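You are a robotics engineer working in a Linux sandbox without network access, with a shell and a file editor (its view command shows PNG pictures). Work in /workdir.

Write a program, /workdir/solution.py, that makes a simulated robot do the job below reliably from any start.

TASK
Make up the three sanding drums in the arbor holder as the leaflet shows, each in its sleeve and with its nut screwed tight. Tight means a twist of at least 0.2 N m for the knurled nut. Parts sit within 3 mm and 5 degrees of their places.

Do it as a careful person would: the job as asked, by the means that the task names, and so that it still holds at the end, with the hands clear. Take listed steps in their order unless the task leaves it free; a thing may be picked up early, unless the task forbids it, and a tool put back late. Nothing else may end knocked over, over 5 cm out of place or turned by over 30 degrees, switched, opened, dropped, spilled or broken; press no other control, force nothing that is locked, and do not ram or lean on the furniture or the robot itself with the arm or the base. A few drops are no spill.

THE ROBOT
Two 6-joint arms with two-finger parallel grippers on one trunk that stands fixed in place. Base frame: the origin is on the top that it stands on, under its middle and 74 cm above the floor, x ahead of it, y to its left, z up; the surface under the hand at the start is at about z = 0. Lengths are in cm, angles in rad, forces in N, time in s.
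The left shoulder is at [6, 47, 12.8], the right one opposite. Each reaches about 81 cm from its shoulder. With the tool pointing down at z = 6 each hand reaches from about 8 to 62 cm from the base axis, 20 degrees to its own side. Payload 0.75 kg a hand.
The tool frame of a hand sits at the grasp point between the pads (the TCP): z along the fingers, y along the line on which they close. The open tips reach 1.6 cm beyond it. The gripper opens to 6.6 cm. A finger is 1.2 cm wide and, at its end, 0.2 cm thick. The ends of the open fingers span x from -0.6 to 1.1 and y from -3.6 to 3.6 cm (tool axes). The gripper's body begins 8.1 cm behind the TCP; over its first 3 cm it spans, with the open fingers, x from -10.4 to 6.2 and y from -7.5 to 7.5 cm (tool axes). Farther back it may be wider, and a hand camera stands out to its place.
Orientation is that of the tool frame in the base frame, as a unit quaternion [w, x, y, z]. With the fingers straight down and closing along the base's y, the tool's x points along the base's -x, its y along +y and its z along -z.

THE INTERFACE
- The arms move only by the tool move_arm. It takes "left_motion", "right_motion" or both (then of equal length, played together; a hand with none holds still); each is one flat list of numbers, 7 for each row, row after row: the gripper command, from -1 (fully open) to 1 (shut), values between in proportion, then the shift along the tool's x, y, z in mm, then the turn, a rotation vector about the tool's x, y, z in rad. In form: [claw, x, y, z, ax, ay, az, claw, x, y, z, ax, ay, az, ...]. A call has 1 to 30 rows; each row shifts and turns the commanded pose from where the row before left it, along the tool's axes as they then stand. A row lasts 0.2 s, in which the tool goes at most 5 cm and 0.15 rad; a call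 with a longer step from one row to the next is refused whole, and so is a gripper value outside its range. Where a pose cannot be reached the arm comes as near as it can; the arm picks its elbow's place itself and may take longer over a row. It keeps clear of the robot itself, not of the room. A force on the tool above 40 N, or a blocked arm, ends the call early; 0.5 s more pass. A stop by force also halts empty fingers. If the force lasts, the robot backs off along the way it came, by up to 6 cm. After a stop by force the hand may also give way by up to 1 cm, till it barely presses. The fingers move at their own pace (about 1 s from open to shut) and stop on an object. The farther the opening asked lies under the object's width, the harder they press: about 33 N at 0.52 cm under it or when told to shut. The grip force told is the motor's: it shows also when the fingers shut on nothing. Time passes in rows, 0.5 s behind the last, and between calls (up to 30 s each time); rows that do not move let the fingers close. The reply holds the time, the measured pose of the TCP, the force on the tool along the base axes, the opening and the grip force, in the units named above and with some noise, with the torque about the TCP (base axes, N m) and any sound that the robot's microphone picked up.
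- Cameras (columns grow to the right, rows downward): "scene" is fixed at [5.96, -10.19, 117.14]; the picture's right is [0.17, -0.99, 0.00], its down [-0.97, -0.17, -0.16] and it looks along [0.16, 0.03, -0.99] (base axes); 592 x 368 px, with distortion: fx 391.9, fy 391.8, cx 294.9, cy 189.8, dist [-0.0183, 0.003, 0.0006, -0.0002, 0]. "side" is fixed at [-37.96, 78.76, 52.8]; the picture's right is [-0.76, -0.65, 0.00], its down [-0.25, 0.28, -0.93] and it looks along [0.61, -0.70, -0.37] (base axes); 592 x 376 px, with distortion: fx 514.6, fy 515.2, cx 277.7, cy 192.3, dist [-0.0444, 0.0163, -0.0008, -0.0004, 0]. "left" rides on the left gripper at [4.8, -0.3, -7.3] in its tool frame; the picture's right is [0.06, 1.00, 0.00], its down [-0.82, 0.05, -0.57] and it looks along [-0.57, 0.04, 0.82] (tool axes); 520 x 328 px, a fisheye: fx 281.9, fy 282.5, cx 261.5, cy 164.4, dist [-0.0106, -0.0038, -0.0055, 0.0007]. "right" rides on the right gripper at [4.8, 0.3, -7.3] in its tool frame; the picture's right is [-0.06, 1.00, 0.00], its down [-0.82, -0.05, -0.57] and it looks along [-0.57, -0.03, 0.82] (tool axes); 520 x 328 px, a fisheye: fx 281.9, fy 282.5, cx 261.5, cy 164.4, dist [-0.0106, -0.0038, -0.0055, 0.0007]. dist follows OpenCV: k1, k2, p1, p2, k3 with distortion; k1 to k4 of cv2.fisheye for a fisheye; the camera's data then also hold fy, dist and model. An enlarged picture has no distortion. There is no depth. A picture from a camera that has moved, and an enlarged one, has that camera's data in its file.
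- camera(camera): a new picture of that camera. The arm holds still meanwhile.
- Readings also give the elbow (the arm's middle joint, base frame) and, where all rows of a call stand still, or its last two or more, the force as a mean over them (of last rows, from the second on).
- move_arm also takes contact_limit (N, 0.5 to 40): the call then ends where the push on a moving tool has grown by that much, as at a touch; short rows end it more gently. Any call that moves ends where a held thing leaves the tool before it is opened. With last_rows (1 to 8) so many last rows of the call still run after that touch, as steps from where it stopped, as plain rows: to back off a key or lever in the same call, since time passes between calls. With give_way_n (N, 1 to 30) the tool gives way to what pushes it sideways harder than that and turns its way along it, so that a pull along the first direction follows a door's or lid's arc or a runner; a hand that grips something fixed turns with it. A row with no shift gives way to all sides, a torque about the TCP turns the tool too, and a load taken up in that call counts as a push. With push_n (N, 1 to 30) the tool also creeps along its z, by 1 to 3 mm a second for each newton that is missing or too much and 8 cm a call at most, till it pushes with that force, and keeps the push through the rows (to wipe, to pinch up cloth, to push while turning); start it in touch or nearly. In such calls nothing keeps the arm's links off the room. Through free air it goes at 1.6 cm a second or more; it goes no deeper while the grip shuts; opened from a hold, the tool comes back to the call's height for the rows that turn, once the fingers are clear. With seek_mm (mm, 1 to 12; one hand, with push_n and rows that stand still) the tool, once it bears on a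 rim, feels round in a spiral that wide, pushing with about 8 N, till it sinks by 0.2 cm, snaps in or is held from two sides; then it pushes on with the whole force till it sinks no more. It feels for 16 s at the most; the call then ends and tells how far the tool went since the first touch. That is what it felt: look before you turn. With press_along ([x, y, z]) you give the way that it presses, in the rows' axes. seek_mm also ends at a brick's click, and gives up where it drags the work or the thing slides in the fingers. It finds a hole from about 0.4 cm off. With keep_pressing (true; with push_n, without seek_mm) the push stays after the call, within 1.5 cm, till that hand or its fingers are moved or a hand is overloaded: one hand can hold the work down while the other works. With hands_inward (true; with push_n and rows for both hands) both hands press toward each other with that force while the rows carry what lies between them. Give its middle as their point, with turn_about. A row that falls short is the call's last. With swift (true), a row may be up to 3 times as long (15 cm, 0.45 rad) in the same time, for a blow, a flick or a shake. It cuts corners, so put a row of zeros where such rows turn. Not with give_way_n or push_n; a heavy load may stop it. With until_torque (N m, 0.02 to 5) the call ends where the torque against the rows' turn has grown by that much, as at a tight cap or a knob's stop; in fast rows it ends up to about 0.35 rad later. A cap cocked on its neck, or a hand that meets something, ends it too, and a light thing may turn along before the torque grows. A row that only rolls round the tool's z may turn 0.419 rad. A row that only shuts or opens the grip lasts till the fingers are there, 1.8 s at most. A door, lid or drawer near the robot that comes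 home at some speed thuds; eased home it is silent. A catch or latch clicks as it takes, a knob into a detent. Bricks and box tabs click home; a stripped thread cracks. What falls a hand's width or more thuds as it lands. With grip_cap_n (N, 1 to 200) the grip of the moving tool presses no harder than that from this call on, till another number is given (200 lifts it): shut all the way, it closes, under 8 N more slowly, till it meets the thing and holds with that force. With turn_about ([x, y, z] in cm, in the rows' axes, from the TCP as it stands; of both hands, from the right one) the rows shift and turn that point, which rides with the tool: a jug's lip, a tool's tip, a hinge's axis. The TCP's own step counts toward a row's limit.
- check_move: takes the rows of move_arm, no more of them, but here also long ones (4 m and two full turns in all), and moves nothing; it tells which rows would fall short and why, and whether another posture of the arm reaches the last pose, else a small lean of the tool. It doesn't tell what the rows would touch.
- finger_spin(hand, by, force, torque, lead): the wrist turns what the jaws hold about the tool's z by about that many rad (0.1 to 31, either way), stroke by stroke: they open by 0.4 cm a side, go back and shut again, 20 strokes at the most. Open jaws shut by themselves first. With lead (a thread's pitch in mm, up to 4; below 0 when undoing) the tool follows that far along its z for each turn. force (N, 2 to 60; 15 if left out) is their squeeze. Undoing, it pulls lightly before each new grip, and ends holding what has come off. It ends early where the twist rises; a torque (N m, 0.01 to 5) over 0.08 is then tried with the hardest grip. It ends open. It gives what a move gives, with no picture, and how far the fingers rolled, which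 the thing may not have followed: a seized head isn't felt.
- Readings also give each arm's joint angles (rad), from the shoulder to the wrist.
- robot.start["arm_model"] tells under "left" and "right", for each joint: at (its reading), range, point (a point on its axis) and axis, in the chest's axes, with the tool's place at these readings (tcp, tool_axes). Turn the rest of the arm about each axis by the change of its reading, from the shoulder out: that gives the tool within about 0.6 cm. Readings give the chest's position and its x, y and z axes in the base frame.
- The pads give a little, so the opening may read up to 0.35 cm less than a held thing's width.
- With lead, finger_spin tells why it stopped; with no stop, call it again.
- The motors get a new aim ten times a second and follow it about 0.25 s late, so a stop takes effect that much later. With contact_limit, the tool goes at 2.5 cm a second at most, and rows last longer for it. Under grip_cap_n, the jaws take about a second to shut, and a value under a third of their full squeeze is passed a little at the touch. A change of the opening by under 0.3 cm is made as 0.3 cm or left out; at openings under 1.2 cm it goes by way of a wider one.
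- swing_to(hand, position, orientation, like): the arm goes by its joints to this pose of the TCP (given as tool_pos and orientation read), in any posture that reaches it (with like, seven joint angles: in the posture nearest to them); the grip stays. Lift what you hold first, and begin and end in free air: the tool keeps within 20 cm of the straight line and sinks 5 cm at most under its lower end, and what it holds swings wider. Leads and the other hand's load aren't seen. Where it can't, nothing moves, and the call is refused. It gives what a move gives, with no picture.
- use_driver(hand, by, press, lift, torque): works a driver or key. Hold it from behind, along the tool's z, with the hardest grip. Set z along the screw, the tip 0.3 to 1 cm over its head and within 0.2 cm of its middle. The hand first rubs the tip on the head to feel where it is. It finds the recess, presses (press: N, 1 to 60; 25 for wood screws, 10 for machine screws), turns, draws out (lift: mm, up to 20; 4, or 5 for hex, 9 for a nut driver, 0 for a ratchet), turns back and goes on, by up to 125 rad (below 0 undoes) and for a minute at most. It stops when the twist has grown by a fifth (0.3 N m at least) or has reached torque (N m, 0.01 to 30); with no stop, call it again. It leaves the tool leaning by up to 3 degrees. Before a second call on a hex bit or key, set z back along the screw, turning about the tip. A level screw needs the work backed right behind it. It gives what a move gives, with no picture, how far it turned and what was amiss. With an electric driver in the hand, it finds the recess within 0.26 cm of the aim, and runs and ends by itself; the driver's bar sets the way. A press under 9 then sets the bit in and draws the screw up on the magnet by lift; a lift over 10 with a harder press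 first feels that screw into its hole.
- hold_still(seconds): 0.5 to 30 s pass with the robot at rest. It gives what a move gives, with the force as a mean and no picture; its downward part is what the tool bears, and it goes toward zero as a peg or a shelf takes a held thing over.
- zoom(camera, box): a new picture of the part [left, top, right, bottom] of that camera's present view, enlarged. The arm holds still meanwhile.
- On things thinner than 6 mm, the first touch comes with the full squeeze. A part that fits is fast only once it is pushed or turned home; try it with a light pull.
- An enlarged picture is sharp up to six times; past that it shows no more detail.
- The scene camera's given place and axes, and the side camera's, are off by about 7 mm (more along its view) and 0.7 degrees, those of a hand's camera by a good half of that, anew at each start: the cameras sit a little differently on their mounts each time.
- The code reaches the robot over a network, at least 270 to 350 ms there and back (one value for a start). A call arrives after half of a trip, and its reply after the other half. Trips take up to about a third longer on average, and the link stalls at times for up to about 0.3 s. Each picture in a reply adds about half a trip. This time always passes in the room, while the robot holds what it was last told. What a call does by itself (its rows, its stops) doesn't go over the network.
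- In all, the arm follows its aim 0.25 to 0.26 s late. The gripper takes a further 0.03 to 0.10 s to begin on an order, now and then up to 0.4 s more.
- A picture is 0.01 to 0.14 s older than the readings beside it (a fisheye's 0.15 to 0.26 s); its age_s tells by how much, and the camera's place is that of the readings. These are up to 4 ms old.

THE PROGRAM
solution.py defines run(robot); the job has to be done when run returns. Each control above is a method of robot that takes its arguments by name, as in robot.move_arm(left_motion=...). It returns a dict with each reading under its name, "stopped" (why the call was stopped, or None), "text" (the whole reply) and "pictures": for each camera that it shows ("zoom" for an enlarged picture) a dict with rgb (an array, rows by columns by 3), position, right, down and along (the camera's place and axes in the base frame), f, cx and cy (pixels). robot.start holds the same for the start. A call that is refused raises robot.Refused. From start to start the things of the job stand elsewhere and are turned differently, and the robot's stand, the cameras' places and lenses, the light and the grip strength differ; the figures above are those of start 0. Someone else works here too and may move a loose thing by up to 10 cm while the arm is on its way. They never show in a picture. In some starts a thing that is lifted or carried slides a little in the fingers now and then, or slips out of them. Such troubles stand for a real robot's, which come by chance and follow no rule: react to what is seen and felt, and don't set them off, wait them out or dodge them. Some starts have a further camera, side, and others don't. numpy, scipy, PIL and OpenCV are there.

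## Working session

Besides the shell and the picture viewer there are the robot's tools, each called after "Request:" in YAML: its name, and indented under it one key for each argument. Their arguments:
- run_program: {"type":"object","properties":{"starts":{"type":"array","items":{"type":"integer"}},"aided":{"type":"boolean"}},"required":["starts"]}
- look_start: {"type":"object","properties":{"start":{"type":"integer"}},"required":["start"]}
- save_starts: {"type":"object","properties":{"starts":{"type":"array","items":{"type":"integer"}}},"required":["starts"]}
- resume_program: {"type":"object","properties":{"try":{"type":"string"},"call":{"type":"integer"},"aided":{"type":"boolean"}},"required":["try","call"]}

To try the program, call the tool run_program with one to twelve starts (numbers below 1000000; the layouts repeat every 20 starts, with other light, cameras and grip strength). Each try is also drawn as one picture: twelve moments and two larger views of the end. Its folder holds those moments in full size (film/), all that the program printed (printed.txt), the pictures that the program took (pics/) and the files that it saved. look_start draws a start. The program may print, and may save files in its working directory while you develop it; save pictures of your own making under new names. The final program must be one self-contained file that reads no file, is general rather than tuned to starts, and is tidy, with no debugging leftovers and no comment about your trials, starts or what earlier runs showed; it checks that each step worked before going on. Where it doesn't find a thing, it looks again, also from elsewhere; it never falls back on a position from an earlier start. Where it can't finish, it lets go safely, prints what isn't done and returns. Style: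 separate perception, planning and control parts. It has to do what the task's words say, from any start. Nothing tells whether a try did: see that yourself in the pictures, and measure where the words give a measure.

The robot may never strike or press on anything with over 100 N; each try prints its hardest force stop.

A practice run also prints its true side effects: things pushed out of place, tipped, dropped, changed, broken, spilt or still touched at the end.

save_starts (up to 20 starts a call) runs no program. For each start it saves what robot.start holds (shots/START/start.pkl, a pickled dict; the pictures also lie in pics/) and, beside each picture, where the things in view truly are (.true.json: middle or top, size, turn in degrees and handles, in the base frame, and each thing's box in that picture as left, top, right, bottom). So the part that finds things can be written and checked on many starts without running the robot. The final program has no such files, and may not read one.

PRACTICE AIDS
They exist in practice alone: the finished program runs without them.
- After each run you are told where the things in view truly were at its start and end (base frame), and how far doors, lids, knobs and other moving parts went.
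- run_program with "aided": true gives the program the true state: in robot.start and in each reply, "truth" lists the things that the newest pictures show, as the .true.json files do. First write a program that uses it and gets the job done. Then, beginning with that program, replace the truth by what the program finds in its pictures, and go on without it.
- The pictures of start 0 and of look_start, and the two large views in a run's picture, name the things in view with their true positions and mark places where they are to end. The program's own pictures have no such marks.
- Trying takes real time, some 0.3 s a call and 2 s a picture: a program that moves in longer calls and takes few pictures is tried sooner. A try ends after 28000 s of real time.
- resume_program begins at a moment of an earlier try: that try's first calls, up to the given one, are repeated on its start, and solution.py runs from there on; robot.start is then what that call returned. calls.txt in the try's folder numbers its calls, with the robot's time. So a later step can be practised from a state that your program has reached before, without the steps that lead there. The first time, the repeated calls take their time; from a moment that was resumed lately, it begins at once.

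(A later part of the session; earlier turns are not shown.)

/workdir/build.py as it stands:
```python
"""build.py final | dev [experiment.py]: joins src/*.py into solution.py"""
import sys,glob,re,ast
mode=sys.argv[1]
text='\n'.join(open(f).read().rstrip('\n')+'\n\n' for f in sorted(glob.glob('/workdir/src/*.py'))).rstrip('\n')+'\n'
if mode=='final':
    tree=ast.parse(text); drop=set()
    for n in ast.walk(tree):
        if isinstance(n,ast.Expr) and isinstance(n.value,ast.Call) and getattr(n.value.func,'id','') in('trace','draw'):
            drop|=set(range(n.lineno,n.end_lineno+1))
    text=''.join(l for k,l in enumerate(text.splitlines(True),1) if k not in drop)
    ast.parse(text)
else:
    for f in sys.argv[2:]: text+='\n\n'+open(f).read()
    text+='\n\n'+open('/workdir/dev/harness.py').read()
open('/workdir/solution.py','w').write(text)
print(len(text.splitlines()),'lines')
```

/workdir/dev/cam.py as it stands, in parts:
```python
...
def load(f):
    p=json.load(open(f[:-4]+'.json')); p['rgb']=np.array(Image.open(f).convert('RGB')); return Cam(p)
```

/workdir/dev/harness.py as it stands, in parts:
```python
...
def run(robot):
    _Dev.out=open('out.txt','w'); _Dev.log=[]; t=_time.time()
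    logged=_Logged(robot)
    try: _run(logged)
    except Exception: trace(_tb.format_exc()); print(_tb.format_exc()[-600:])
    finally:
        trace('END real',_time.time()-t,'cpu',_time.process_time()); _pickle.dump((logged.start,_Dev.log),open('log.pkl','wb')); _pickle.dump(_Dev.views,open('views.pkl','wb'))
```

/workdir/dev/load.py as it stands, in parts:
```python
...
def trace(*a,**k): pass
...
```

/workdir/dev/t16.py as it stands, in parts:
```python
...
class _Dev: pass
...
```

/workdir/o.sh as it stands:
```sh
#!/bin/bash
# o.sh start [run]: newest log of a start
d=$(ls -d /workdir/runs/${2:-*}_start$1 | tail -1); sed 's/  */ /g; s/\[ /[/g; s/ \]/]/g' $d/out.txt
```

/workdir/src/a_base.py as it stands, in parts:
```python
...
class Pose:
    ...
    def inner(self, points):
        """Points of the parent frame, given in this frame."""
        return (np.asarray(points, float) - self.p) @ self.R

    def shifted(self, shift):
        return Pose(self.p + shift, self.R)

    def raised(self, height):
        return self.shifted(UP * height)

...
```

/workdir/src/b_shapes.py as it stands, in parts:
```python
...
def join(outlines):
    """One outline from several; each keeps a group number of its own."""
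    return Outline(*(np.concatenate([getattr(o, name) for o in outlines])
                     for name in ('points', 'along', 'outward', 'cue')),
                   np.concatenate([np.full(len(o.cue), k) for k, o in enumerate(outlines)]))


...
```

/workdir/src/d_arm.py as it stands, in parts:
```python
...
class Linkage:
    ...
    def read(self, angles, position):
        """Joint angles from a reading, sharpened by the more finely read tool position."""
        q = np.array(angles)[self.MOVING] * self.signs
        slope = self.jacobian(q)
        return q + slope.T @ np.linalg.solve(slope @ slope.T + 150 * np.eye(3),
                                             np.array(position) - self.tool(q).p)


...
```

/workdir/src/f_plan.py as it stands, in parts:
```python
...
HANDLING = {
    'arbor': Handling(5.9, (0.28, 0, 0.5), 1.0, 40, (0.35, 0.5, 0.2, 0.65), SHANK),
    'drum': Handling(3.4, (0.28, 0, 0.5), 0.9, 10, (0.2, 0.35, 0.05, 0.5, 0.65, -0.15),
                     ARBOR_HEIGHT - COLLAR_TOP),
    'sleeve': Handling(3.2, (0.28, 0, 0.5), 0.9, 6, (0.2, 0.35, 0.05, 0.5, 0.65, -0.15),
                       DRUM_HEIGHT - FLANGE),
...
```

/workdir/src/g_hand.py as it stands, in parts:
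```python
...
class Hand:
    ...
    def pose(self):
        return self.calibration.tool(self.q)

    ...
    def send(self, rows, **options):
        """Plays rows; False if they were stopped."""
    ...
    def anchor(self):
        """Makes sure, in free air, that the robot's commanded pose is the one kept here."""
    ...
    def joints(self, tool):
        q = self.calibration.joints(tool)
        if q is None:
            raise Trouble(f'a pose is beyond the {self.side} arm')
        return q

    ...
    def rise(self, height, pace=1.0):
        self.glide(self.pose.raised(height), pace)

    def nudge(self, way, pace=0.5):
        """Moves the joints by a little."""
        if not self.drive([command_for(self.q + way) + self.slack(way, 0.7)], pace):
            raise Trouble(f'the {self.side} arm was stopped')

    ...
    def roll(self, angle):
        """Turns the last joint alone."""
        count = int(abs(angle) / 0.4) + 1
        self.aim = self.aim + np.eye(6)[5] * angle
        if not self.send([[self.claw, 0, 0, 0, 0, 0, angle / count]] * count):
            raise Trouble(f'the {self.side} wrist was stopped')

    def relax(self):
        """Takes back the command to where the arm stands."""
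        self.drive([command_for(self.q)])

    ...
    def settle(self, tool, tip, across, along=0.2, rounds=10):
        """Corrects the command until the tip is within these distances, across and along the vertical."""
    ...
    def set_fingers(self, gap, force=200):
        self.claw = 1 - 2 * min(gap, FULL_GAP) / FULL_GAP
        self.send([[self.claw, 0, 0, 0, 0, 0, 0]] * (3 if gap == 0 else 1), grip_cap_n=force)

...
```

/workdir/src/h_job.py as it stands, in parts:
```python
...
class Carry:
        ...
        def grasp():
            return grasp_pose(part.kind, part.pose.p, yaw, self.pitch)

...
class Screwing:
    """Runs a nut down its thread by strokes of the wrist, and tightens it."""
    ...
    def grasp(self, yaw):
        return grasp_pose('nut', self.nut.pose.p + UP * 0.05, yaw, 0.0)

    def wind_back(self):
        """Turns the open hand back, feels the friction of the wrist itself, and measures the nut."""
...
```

```bash
cd /workdir && cat > dev/yaws2.py <<'EOF'
"""yaws2.py run: per slow step: net twist / arbor turn / nut-arbor turn"""
import sys,pickle,glob,re,numpy as np
d=sorted(glob.glob('/workdir/runs/'+sys.argv[1]))[-1]; start,log=pickle.load(open(d+'/log.pkl','rb')); row=[]
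def flush():
    global row
    if len(row)>4:
        R=np.array(row); a=np.degrees(np.unwrap(np.radians(R[:,1]))); n=np.degrees(np.unwrap(np.radians(R[:,2]-R[:,1])))
        k=max(0,int(np.argmax(n<n[-1]+14))-1); f=lambda v:' '.join('%3d'%round(x) for x in v[k:k+42])
        print(' twist',f(R[:,0]*100)); print(' arbor',f((a+30)%60-30 if 0 else a-round((a[0]-30)/60)*60-30)); print(' nut  ',f(n-n[-1]),'rel',n[-1]%360); print(' Fz   ',f(R[:,3]))
    row=[]
for l in open(d+'/out.txt'):
    if 'tighten' in l: side=l.split()[-1]; print(l.strip())
    elif ' roll ' in l:
        w=l.split(); r=log[int(w[0][1:])-1][3]; p=np.array(r[side+'_tool_pos'])
        y={t['name'].split()[-1]:t['yaw'] for t in r['truth'] if np.linalg.norm(np.array(t['centre'][:2])-p[:2])<4.5}
        if 'arbor' in y and 'nut' in y: row.append((float(w[5]),y['arbor'],y['nut'],r[side+'_contact_force'][2]))
    elif 'idle' in l: flush()
EOF
python3 dev/yaws2.py 023_start3;python3 dev/yaws2.py 023_start9 | head -16; ./o.sh 1 021 | grep "=====" | tail -1
```

```text
[411 634s] ===== tighten large nut right
 twist   4   0  -1
 arbor  -2  -2  -2
 nut    18   9   0 rel 288.0
 Fz      7   8   6
 twist   5  14   7  10  12  13  19  15  21  25  18  23  19  16   9   4   1   4   6  17
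 arbor  -2  -2  -2  -5  -9 -11 -12 -13 -15 -16 -18 -20 -22 -25 -28 -37 -47 -56 -64 -73
 nut    21  13  11   9   6   5   4   3   3   2   1   0   0   1   0   0   0   0   0   0 rel 114.99999999999997
 Fz      4   3   4   2   2   2   1   1   1   3   2   1   2   2   1   2   4   5   3   3
[569 856s] ===== tighten medium nut right
 twist   2   7   9  12  15  17  16  15  13  17  13   7   2  -3  -1   2  12  14  16  20  19  19  14  11   4  -9  -1
 arbor  -2  -4  -7 -11 -12 -14 -15 -17 -19 -21 -23 -25 -34 -44 -53 -61 -70 -72 -75 -77 -79 -81 -84 -87 -90 -100 -109
 nut    79  10  10   7   5   5   4   4   3   3   2   1   2   1   2   1   2   1   1   1   1   0   1   1   0   1   0 rel 108.0
 Fz      7   5   6   4   7   7   5   5   6   6   5   5   5   4   5   4   8   4   4   3   2   3   3   3   4   2   3
 twist   4   4  12  13  14  12  19  17  18  10   9  -1   0   7  17  11  25
 arbor   4  -4 -11 -13 -15 -17 -19 -21 -23 -26 -34 -44 -53 -62 -70 -73 -75
 nut     0   0   0   1   0   1   0   0   0   0  -1  -1  -1   0   0   0   0 rel 108.0
 Fz      6   7   6   7   7   6   7   5   5   4   3   4   4   6   5   4   4
[743 1105s] ===== tighten small nut left
 twist   3  12  16  14  18  15  16  20  16  16  21  16  11   6  -3   6   4   7  17  23  19  16  18   8  -3   1   5   4  17  19
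 arbor  -6  -6  -7  -9 -11 -13 -14 -16 -18 -20 -23 -25 -28 -33 -43 -52 -60 -69 -76 -79 -81 -83 -86 -89 -99 -109 -117 -126 -134 -136
 nut    17   9   7   6   5   4   3   3   2   2   2   2   1   2   2   2   1   2   1   1   1   1   1   1   1   1   1   1   1   0 rel 288.0
 Fz      4   6   6   6   5   5   2   2   5   2   5   3   3   2   5   5   3   6   4   3   2   4   2   1   7   5   4   4   5   6
 twist  17  16  10   7   1   1  11   8  22  27
 arbor -23 -24 -26 -33 -43 -52 -61 -64 -72 -74
 nut     1   1   1   1   0   0   1   1   1   0 rel 287.0
 Fz      5   4   8   2   7   2   3   3   3   3
[425 657s] ===== tighten large nut right
 twist   6   9  16  19  18  24  26  15  19  14  12   1  17  20  21  25  28  22   6  20
 arbor  -2  -1  -5  -6  -8  -8  -8  -8  -8  -8  -8  -8  -8  -8  -8  -8  -8  -8  -8  -8
 nut    15   6   4   4   3   1   1   1   1   1   0   1   0   0   0   0   0   0   0   0 rel 281.0
 Fz      1   1   5   0   0   2   3   2   4   2   1   0   2   5   5   3   5   6   6   7
[575 883s] ===== tighten small nut left
 twist   5  11  13  14  18  14  13  17  16  17  18  11   7   0  -3   0   6  15  14  21  14  18  19  11  10   2  -6   2   3  18  12  14  21  15   6   5
 arbor  -4  -5  -7  -8 -10 -12 -14 -16 -18 -20 -22 -25 -27 -36 -46 -55 -64 -72 -75 -77 -79 -81 -83 -85 -88 -95 -106 -116 -125 -133 -135 -138 -140 -143 -146 -154
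 nut    16   9   8   7   6   5   5   4   3   3   2   3   2   2   2   2   2   2   2   2   2   2   1   1   1   1   0   1   1   1   0   0   0   0   0   0 rel 123.99999999999997
 Fz      3   3   1   0   1  -1   0   0   0   0   0  -1   2   0  -1   0   3   2   0   1   0   0   0   2   0   0   0   2   2   1   1   2   0   0   1   0
[753 1121s] ===== tighten small nut left
 twist   0   3  17   9   8   5   8   0  -5  -5  -2  10  17  16  17  15  18  13   9   6  -8  -3   4   5   9   8   8  14  14  12  14   7   6  17  10   5  -1  13  -7
 arbor  -1 -10 -17 -20 -24 -27 -26 -31 -40 -49 -57 -66 -73 -75 -77 -79 -82 -84 -86 -90 -99 -110 -118 -127 -133 -135 -135 -137 -139 -139 -141 -143 -144 -144 -146 -149 -150 -149 -149
 nut     2   2   1   2   2   2   2   1   2   2   1   2   2   1   1   1   1   1   1   0   0   1   0   1   1   0   1   0   1   0   0   0   0   0   0   0   0   0   0 rel 122.0
 Fz      4   6   2   3   3   2   2   4   0   3   2   0   1   0   3   1   0   0   0   0   1   1   4   3   1   1   6   2   2   2   3   4   3   0   0   1   1   0   0
 twist  10  20  18  14  15  15  13  11  -1  -5   5   5   7  24
[580 879s] ===== nut large right 0.000 None
```

```bash
cd /workdir && python3 - <<'EOF'
import pickle
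st,l=pickle.load(open('/workdir/runs/023_start3/log.pkl','rb'))
r=l[-1][3]; print([t for t in l[876][3]['truth'] if 'nut' in t['name']][0]); print(l[530][3]['text'][:900])
EOF
cat > dev/x9.py <<'EOF'
RESUME=('023_start3',494)
_take=Screwing.take_hold
def rel(h):
    p=np.array(_Dev.log[-1][3][h.side+'_tool_pos'])
    y={t['name'].split()[-1]:t['yaw'] for t in _Dev.truth if np.linalg.norm(np.array(t['centre'][:2])-p[:2])<4.5}
    return 'arbor %d rel %d drum %d'%(y['arbor'],(y['nut']-y['arbor'])%360,(y['drum']-y['arbor'])%360)
def say(s,*a):
    h=s.hand; trace('X',*a,'q6 %.0f'%math.degrees(h.q[5]),'T',h.twist,'F',h.force,'gap',h.gap,rel(h),h.pose.inner(s.nut.pose.p),(h.stopped or '')[:90])
def probe(s,lim,step,n):
    h=s.hand; h.aim=h.aim+np.eye(6)[5]*step*n
    ok=h.send([[h.claw,0,0,0,0,0,step]]*n,until_torque=lim); say(s,'probe',lim,step)
    return ok
def again(s):
    h=s.hand; h.set_fingers(4.4)
    if h.adrift: h.rise(3.0); h.anchor(); h.settle(s.grasp(h.pose.yaw).raised(2.0),HANDLING['nut'].pad,.17,.4)
    else: h.relax()
    s.wind_back(); _take(s); say(s,'held')
def exp(s):
    if len(_Dev.log)<RESUME[1]: return _take(s)
    h=s.hand; _take(s); say(s,'held'); h.roll(2.0); say(s,'free')
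    for lim in (0.12,0.18,0.24,0.3,0.36):
        probe(s,lim,0.1,14); again(s)
    for lim in (0.24,0.3,0.36):
        probe(s,lim,0.4,5); again(s)
    h.roll(1.5); say(s,'fwd')
    for k in range(22): h.roll(-0.06); say(s,'back')
    raise SystemError('end')
Screwing.take_hold=exp
EOF
python3 build.py dev dev/x9.py
```

```text
{'name': 'knurled nut', 'centre': [22.6, 3.5, 9.5], 'size': [2.6, 2.6, 1.4], 'yaw': 12.0, 'tilt': 0, 'foot_top_z': [8.8, 10.2]}
clock: 801.2
left_tool_pos: [28.98, 61.09, 24.83]
left_orientation: [0.001, -0.269, 0.963, 0.001]
left_contact_force: [0.1, -0.5, 0.5]
left_wrist_torque: [0.02, 0.01, -0.03]
left_finger_gap: 5.59
left_grip_force: 0.1
left_joint angles: [-0.548, -0.295, 0.0, 1.813, -0.002, 1.62, -0.005]
left_elbow: [3.41, 45.39, 43.2]
right_tool_pos: [22.37, -15.76, 10.77]
right_orientation: [-0.016, 0.119, 0.993, 0.017]
right_contact_force: [0.7, 1.5, 3.7]
right_wrist_torque: [-0.16, -0.06, 0.03]
right_finger_gap: 2.43
right_grip_force: 30.4
right_joint angles: [1.065, 0.044, 0.0, 1.93, 0.047, 1.148, 1.285]
right_elbow: [9.5, -40.59, 42.49]
right joints allow a turn about the tool's z of: [1.745, -4.363]
chest position: [-0.03, 0.02, 12.8]
chest axes: [[1.0, 0.0, 0.0], [0.0, 1.0, 0.0], [0.0, 0.0, 1.0]]
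2031 lines
```

Request:
resume_program:
  try: "023_start3"
  call: 494
  aided: true

```text
start 3: the program ran to its end; ended at 951 s after 119 calls; force stops 0; side effects: drum nut1 is still touched; picture: runs/024_start3/film.png
truly, at the start (base frame, cm): arbor middle [10.5, 12.0, 5.0], turned -90.0 degrees; small rubber drum middle [34.8, 13.9, 2.7], turned -172.0 degrees; small sanding sleeve middle [30.7, -11.4, 2.5], turned -8.0 degrees; arbor middle [10.5, 6.5, 5.0], turned -73.0 degrees; medium rubber drum middle [32.8, -0.4, 2.7], turned 108.0 degrees; medium sanding sleeve middle [7.8, -20.2, 2.5], turned -4.0 degrees; arbor middle [10.5, 1.0, 5.0], turned -56.0 degrees; large rubber drum middle [22.1, 22.8, 2.7], turned -167.0 degrees; large sanding sleeve middle [22.1, -28.5, 2.5], turned -10.0 degrees; knurled nut middle [26.0, 15.5, 0.7], turned -146.0 degrees; knurled nut middle [9.1, -8.7, 0.7], turned 54.0 degrees; knurled nut middle [33.5, -22.9, 0.7], turned 95.0 degrees; leaflet middle [49.7, -5.7, 13.3], turned -95.0 degrees
truly, at the end (base frame, cm): arbor middle [22.6, 3.5, 5.4], turned -89.0 degrees; small rubber drum middle [22.6, 3.5, 6.2], turned 168.0 degrees; small sanding sleeve middle [22.6, 3.5, 6.2], turned -98.0 degrees; arbor middle [22.6, -6.0, 5.4], turned -31.0 degrees; medium rubber drum middle [22.6, -6.0, 6.2], turned 93.0 degrees; medium sanding sleeve middle [22.6, -6.0, 6.2], turned -23.0 degrees; arbor middle [22.6, -15.5, 5.4], turned -37.0 degrees; large rubber drum middle [22.6, -15.5, 6.1], turned -173.0 degrees; large sanding sleeve middle [22.5, -15.4, 6.2], turned 50.0 degrees; knurled nut middle [26.0, 15.5, 0.7], turned -146.0 degrees; knurled nut middle [22.6, -15.5, 9.5],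 turned 75.0 degrees; knurled nut middle [33.5, -22.9, 0.7], turned 95.0 degrees; leaflet middle [49.7, -5.7, 13.3], turned -95.0 degrees
run(logged)
         ~~~~^^^^^^^^
  File "solution.py", line 1933, in run
    job.work()
    ~~~~~~~~^^
  File "solution.py", line 1921, in work
    self.step()
    ~~~~~~~~~^^
  File "solution.py", line 1892, in step
    self.tighten(self.slack_nuts()[0])
    ~~~~~~~~~~~~^^^^^^^^^^^^^^^^^^^^^^
  File "solution.py", line 1886, in tighten
    Screwing(self.worker(side), nut).run(yaw)
    ~~~~~~~~~~~~~~~~~~~~~~~~~~~~~~~~~~~~^^^^^
  File "solution.py", line 1819, in run
    self.take_hold()
    ~~~~~~~~~~~~~~^^
  File "solution.py", line 1966, in exp
    raise SystemError('end')
SystemError: end
```

```bash
cd /workdir; ./o.sh 3 | grep " X \|Error" | cut -c1-220
```

```text
[497 796s] X held q6 -155 T -0.030 F [-0.4 -0.8 8.] gap 2.480 arbor -92 rel 289 drum 226 [0.05 0.05 1.98] 
[498 798s] X free q6 -41 T 0.080 F [0.6 1.3 3.3] gap 2.480 arbor -91 rel 175 drum 225 [0.12 0.02 1.92] 
[499 802s] X probe 0.120 0.100 q6 39 T 0.180 F [2.2 1.6 3.2] gap 2.450 arbor -104 rel 117 drum 224 [0.07 -0.02 1.87] 
[508 814s] X held q6 -155 T 0.000 F [-0.9 0. 9.6] gap 2.450 arbor -93 rel 117 drum 225 [0.14 0.04 1.9] 
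[509 816s] X probe 0.180 0.100 q6 -139 T 0.000 F [-0.5 -0.2 0.5] gap 2.450 arbor -104 rel 116 drum 224 [0.29 0.08 1.81] stopped in row 4 (right hand): the torque grew by the amount asked; the commanded pose is 
[522 831s] X held q6 -155 T -0.060 F [-1.5 -0.7 10.3] gap 2.470 arbor -97 rel 116 drum 224 [0.13 0.08 1.89] 
[523 837s] X probe 0.240 0.100 q6 -76 T 0.240 F [0. 2.7 3.4] gap 2.450 arbor -166 rel 115 drum 224 [0.2 0.05 1.78] 
[532 848s] X held q6 -156 T -0.040 F [-0.1 1.1 6.2] gap 2.450 arbor -154 rel 116 drum 225 [0.13 0.06 1.81] 
[533 853s] X probe 0.300 0.100 q6 -76 T 0.260 F [1.4 5.5 1.3] gap 2.450 arbor 137 rel 114 drum 223 [0.29 -0.02 1.75] 
[543 865s] X held q6 -156 T 0.060 F [-0.5 -0.5 6.] gap 2.480 arbor 143 rel 114 drum 224 [0.23 0.06 1.93] 
[544 869s] X probe 0.360 0.100 q6 -76 T 0.230 F [2.2 5.2 1.6] gap 2.450 arbor 77 rel 113 drum 223 [0.28 -0.01 1.89] 
[554 881s] X held q6 -155 T 0.000 F [-0.7 -0.7 9.9] gap 2.480 arbor 83 rel 113 drum 223 [0.19 0.09 2.07] 
[555 882s] X probe 0.240 0.400 q6 -122 T -0.100 F [-1.4 -0.3 0.1] gap 2.450 arbor 60 rel 112 drum 224 [0.24 0.12 1.99] stopped in row 3 (right hand): the torque grew by the amount asked; the commanded pose is 
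[568 897s] X held q6 -156 T -0.010 F [0.1 0.9 9.2] gap 2.470 arbor 88 rel 112 drum 223 [0.12 0.04 1.83] 
[569 900s] X probe 0.300 0.400 q6 -42 T 0.260 F [1.3 2.1 1.9] gap 2.450 arbor 14 rel 111 drum 223 [-0.01 0.03 1.72] 
[580 913s] X held q6 -155 T 0.030 F [-0.6 0.3 5.] gap 2.450 arbor 31 rel 111 drum 223 [0.08 0.19 1.96] 
[581 915s] X probe 0.360 0.400 q6 -42 T 0.230 F [3.6 1.9 -1.2] gap 2.470 arbor -48 rel 111 drum 222 [0.21 0.05 1.91] 
[590 926s] X held q6 -155 T 0.000 F [-0.8 0.5 7.] gap 2.480 arbor -35 rel 111 drum 223 [0.23 0.06 1.87] 
[591 928s] X fwd q6 -70 T 0.350 F [2.9 4.7 1.8] gap 2.470 arbor -104 rel 110 drum 222 [0.25 -0.02 1.82] 
[592 929s] X back q6 -72 T 0.030 F [1.4 3.6 1.5] gap 2.470 arbor -103 rel 111 drum 223 [0.29 -0.01 1.81] 
[593 930s] X back q6 -75 T -0.020 F [0.7 2.2 2.5] gap 2.450 arbor -100 rel 111 drum 223 [0.29 0.01 1.81] 
[594 931s] X back q6 -79 T -0.030 F [1. 1.9 2.5] gap 2.450 arbor -98 rel 111 drum 223 [0.27 0.02 1.81] 
[595 932s] X back q6 -82 T -0.040 F [0.4 1.7 2.8] gap 2.450 arbor -95 rel 111 drum 223 [0.27 -0.01 1.81] 
[596 933s] X back q6 -85 T -0.060 F [-0.2 1.8 3.4] gap 2.450 arbor -92 rel 111 drum 223 [0.26 -0.03 1.8] 
[597 934s] X back q6 -89 T -0.100 F [1. 2.9 5.1] gap 2.450 arbor -89 rel 111 drum 223 [0.26 -0.03 1.79] 
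[598 935s] X back q6 -92 T -0.110 F [1.8 3.1 4.5] gap 2.450 arbor -85 rel 110 drum 222 [0.25 -0.03 1.79] 
[599 936s] X back q6 -96 T -0.130 F [1.6 3.7 2.8] gap 2.450 arbor -83 rel 111 drum 223 [0.26 -0.01 1.78] 
[600 937s] X back q6 -99 T -0.170 F [0.8 3.1 2.7] gap 2.450 arbor -80 rel 111 drum 223 [0.26 0. 1.78] 
[601 938s] X back q6 -102 T -0.180 F [0.8 3.8 1.4] gap 2.450 arbor -78 rel 111 drum 223 [0.24 0.02 1.78] 
[602 940s] X back q6 -106 T -0.190 F [0.7 2.4 1.1] gap 2.450 arbor -76 rel 112 drum 224 [0.24 0.04 1.77] 
[603 941s] X back q6 -109 T -0.210 F [0.9 4.1 2.5] gap 2.450 arbor -73 rel 111 drum 223 [0.21 0.06 1.77] 
[604 942s] X back q6 -113 T -0.260 F [0.5 4.1 0.5] gap 2.450 arbor -70 rel 111 drum 223 [0.21 0.07 1.76] 
[605 943s] X back q6 -116 T -0.200 F [1.1 3.3 2.7] gap 2.450 arbor -68 rel 112 drum 224 [0.16 0.09 1.75] 
[606 944s] X back q6 -120 T -0.150 F [1.1 3. 1.4] gap 2.450 arbor -65 rel 112 drum 224 [0.17 0.09 1.74] 
[607 945s] X back q6 -123 T -0.090 F [-1.4 3.2 3.1] gap 2.450 arbor -62 rel 113 drum 224 [0.15 0.09 1.73] 
[608 946s] X back q6 -127 T -0.040 F [0.3 3.1 0.3] gap 2.450 arbor -57 rel 112 drum 224 [0.16 0.08 1.71] 
[609 947s] X back q6 -130 T 0.030 F [0.5 3. 1.2] gap 2.450 arbor -52 rel 112 drum 223 [0.17 0.08 1.71] 
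[610 948s] X back q6 -134 T 0.070 F [1.1 3.5 2.5] gap 2.450 arbor -48 rel 113 drum 224 [0.17 0.09 1.72] 
[611 949s] X back q6 -137 T 0.050 F [0.9 1.4 2.1] gap 2.450 arbor -44 rel 113 drum 224 [0.17 0.09 1.71] 
[612 950s] X back q6 -140 T -0.030 F [0.9 1.4 2.9] gap 2.450 arbor -41 rel 112 drum 224 [0.17 0.08 1.72] 
[613 951s] X back q6 -144 T -0.060 F [0.9 3.5 6.2] gap 2.450 arbor -37 rel 112 drum 224 [0.16 0.09 1.72] 
 raise SystemError('end')
SystemError: end
```

```bash
cd /workdir && python3 - <<'EOF'
s=open('dev/x9.py').read()
s=s[:s.index('def exp(s)')]+'''
def sweep(s,n,step):
    h=s.hand; T=[];A=[]
    for k in range(n):
        h.roll(step); T.append(int(100*(h.twist-s.idle_twist))); A.append(int(rel(h).split()[1]))
    trace('X  twist',*T); trace('X  arbor',*A); say(s,'after')
def exp(s):
    if len(_Dev.log)<RESUME[1]: return _take(s)
    h=s.hand; _take(s); h.roll(2.6); say(s,'free'); again(s)
    for name,d in (('down',(0,0,-0.8)),('down',(0,0,-1.5)),('y',(0,0.6,0)),('y',(0,1.2,0)),('x',(0.6,0,0)),('x',(-0.6,0,0))):
        d=np.array(d,float); w=d if name=='down' else h.pose.R@d
        h.nudge(h.joints(h.pose.shifted(w))-h.q); say(s,'pushed',name,d)
        sweep(s,12,0.1); again(s)
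    raise SystemError('end')
Screwing.take_hold=exp
'''
open('dev/x9.py','w').write(s)
EOF
sed -i 's/print(_tb.format_exc()\[-600:\])/print(_tb.format_exc()[-120:])/' dev/harness.py; python3 build.py dev dev/x9.py
```

```text
2035 lines
```

Request:
resume_program:
  try: "023_start3"
  call: 494
  aided: true

```text
start 3: the program ran to its end; ended at 2963 s after 1830 calls; force stops 1, the hardest at 40 N; side effects: none; picture: runs/025_start3/film.png
truly, at the start (base frame, cm): arbor middle [10.5, 12.0, 5.0], turned -90.0 degrees; small rubber drum middle [34.8, 13.9, 2.7], turned -172.0 degrees; small sanding sleeve middle [30.7, -11.4, 2.5], turned -8.0 degrees; arbor middle [10.5, 6.5, 5.0], turned -73.0 degrees; medium rubber drum middle [32.8, -0.4, 2.7], turned 108.0 degrees; medium sanding sleeve middle [7.8, -20.2, 2.5], turned -4.0 degrees; arbor middle [10.5, 1.0, 5.0], turned -56.0 degrees; large rubber drum middle [22.1, 22.8, 2.7], turned -167.0 degrees; large sanding sleeve middle [22.1, -28.5, 2.5], turned -10.0 degrees; knurled nut middle [26.0, 15.5, 0.7], turned -146.0 degrees; knurled nut middle [9.1, -8.7, 0.7], turned 54.0 degrees; knurled nut middle [33.5, -22.9, 0.7], turned 95.0 degrees; leaflet middle [49.7, -5.7, 13.3], turned -95.0 degrees
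truly, at the end (base frame, cm): arbor middle [22.6, 3.5, 5.4], turned -89.0 degrees; small rubber drum middle [22.6, 3.5, 6.2], turned 168.0 degrees; small sanding sleeve middle [22.6, 3.5, 6.2], turned -98.0 degrees; arbor middle [22.6, -6.0, 5.4], turned -31.0 degrees; medium rubber drum middle [22.6, -6.0, 6.2], turned 93.0 degrees; medium sanding sleeve middle [22.6, -6.0, 6.2], turned -23.0 degrees; arbor middle [22.6, -15.5, 5.4], turned 30.0 degrees; large rubber drum middle [22.6, -15.5, 6.1], turned -116.0 degrees; large sanding sleeve middle [22.6, -15.5, 6.2], turned 158.0 degrees; knurled nut middle [26.0, 15.5, 0.7], turned -146.0 degrees; knurled nut middle [22.6, -15.5, 9.5], turned 114.0 degrees; knurled nut middle [33.5, -22.9, 0.7], turned 95.0 degrees; locker door middle [17.0, -96.2, 3.7], turned -93.0 degrees
Stopped: the right wrist was stopped.
Not done: the small nut is not fitted, the medium nut is not fitted, the large nut is not tight
```

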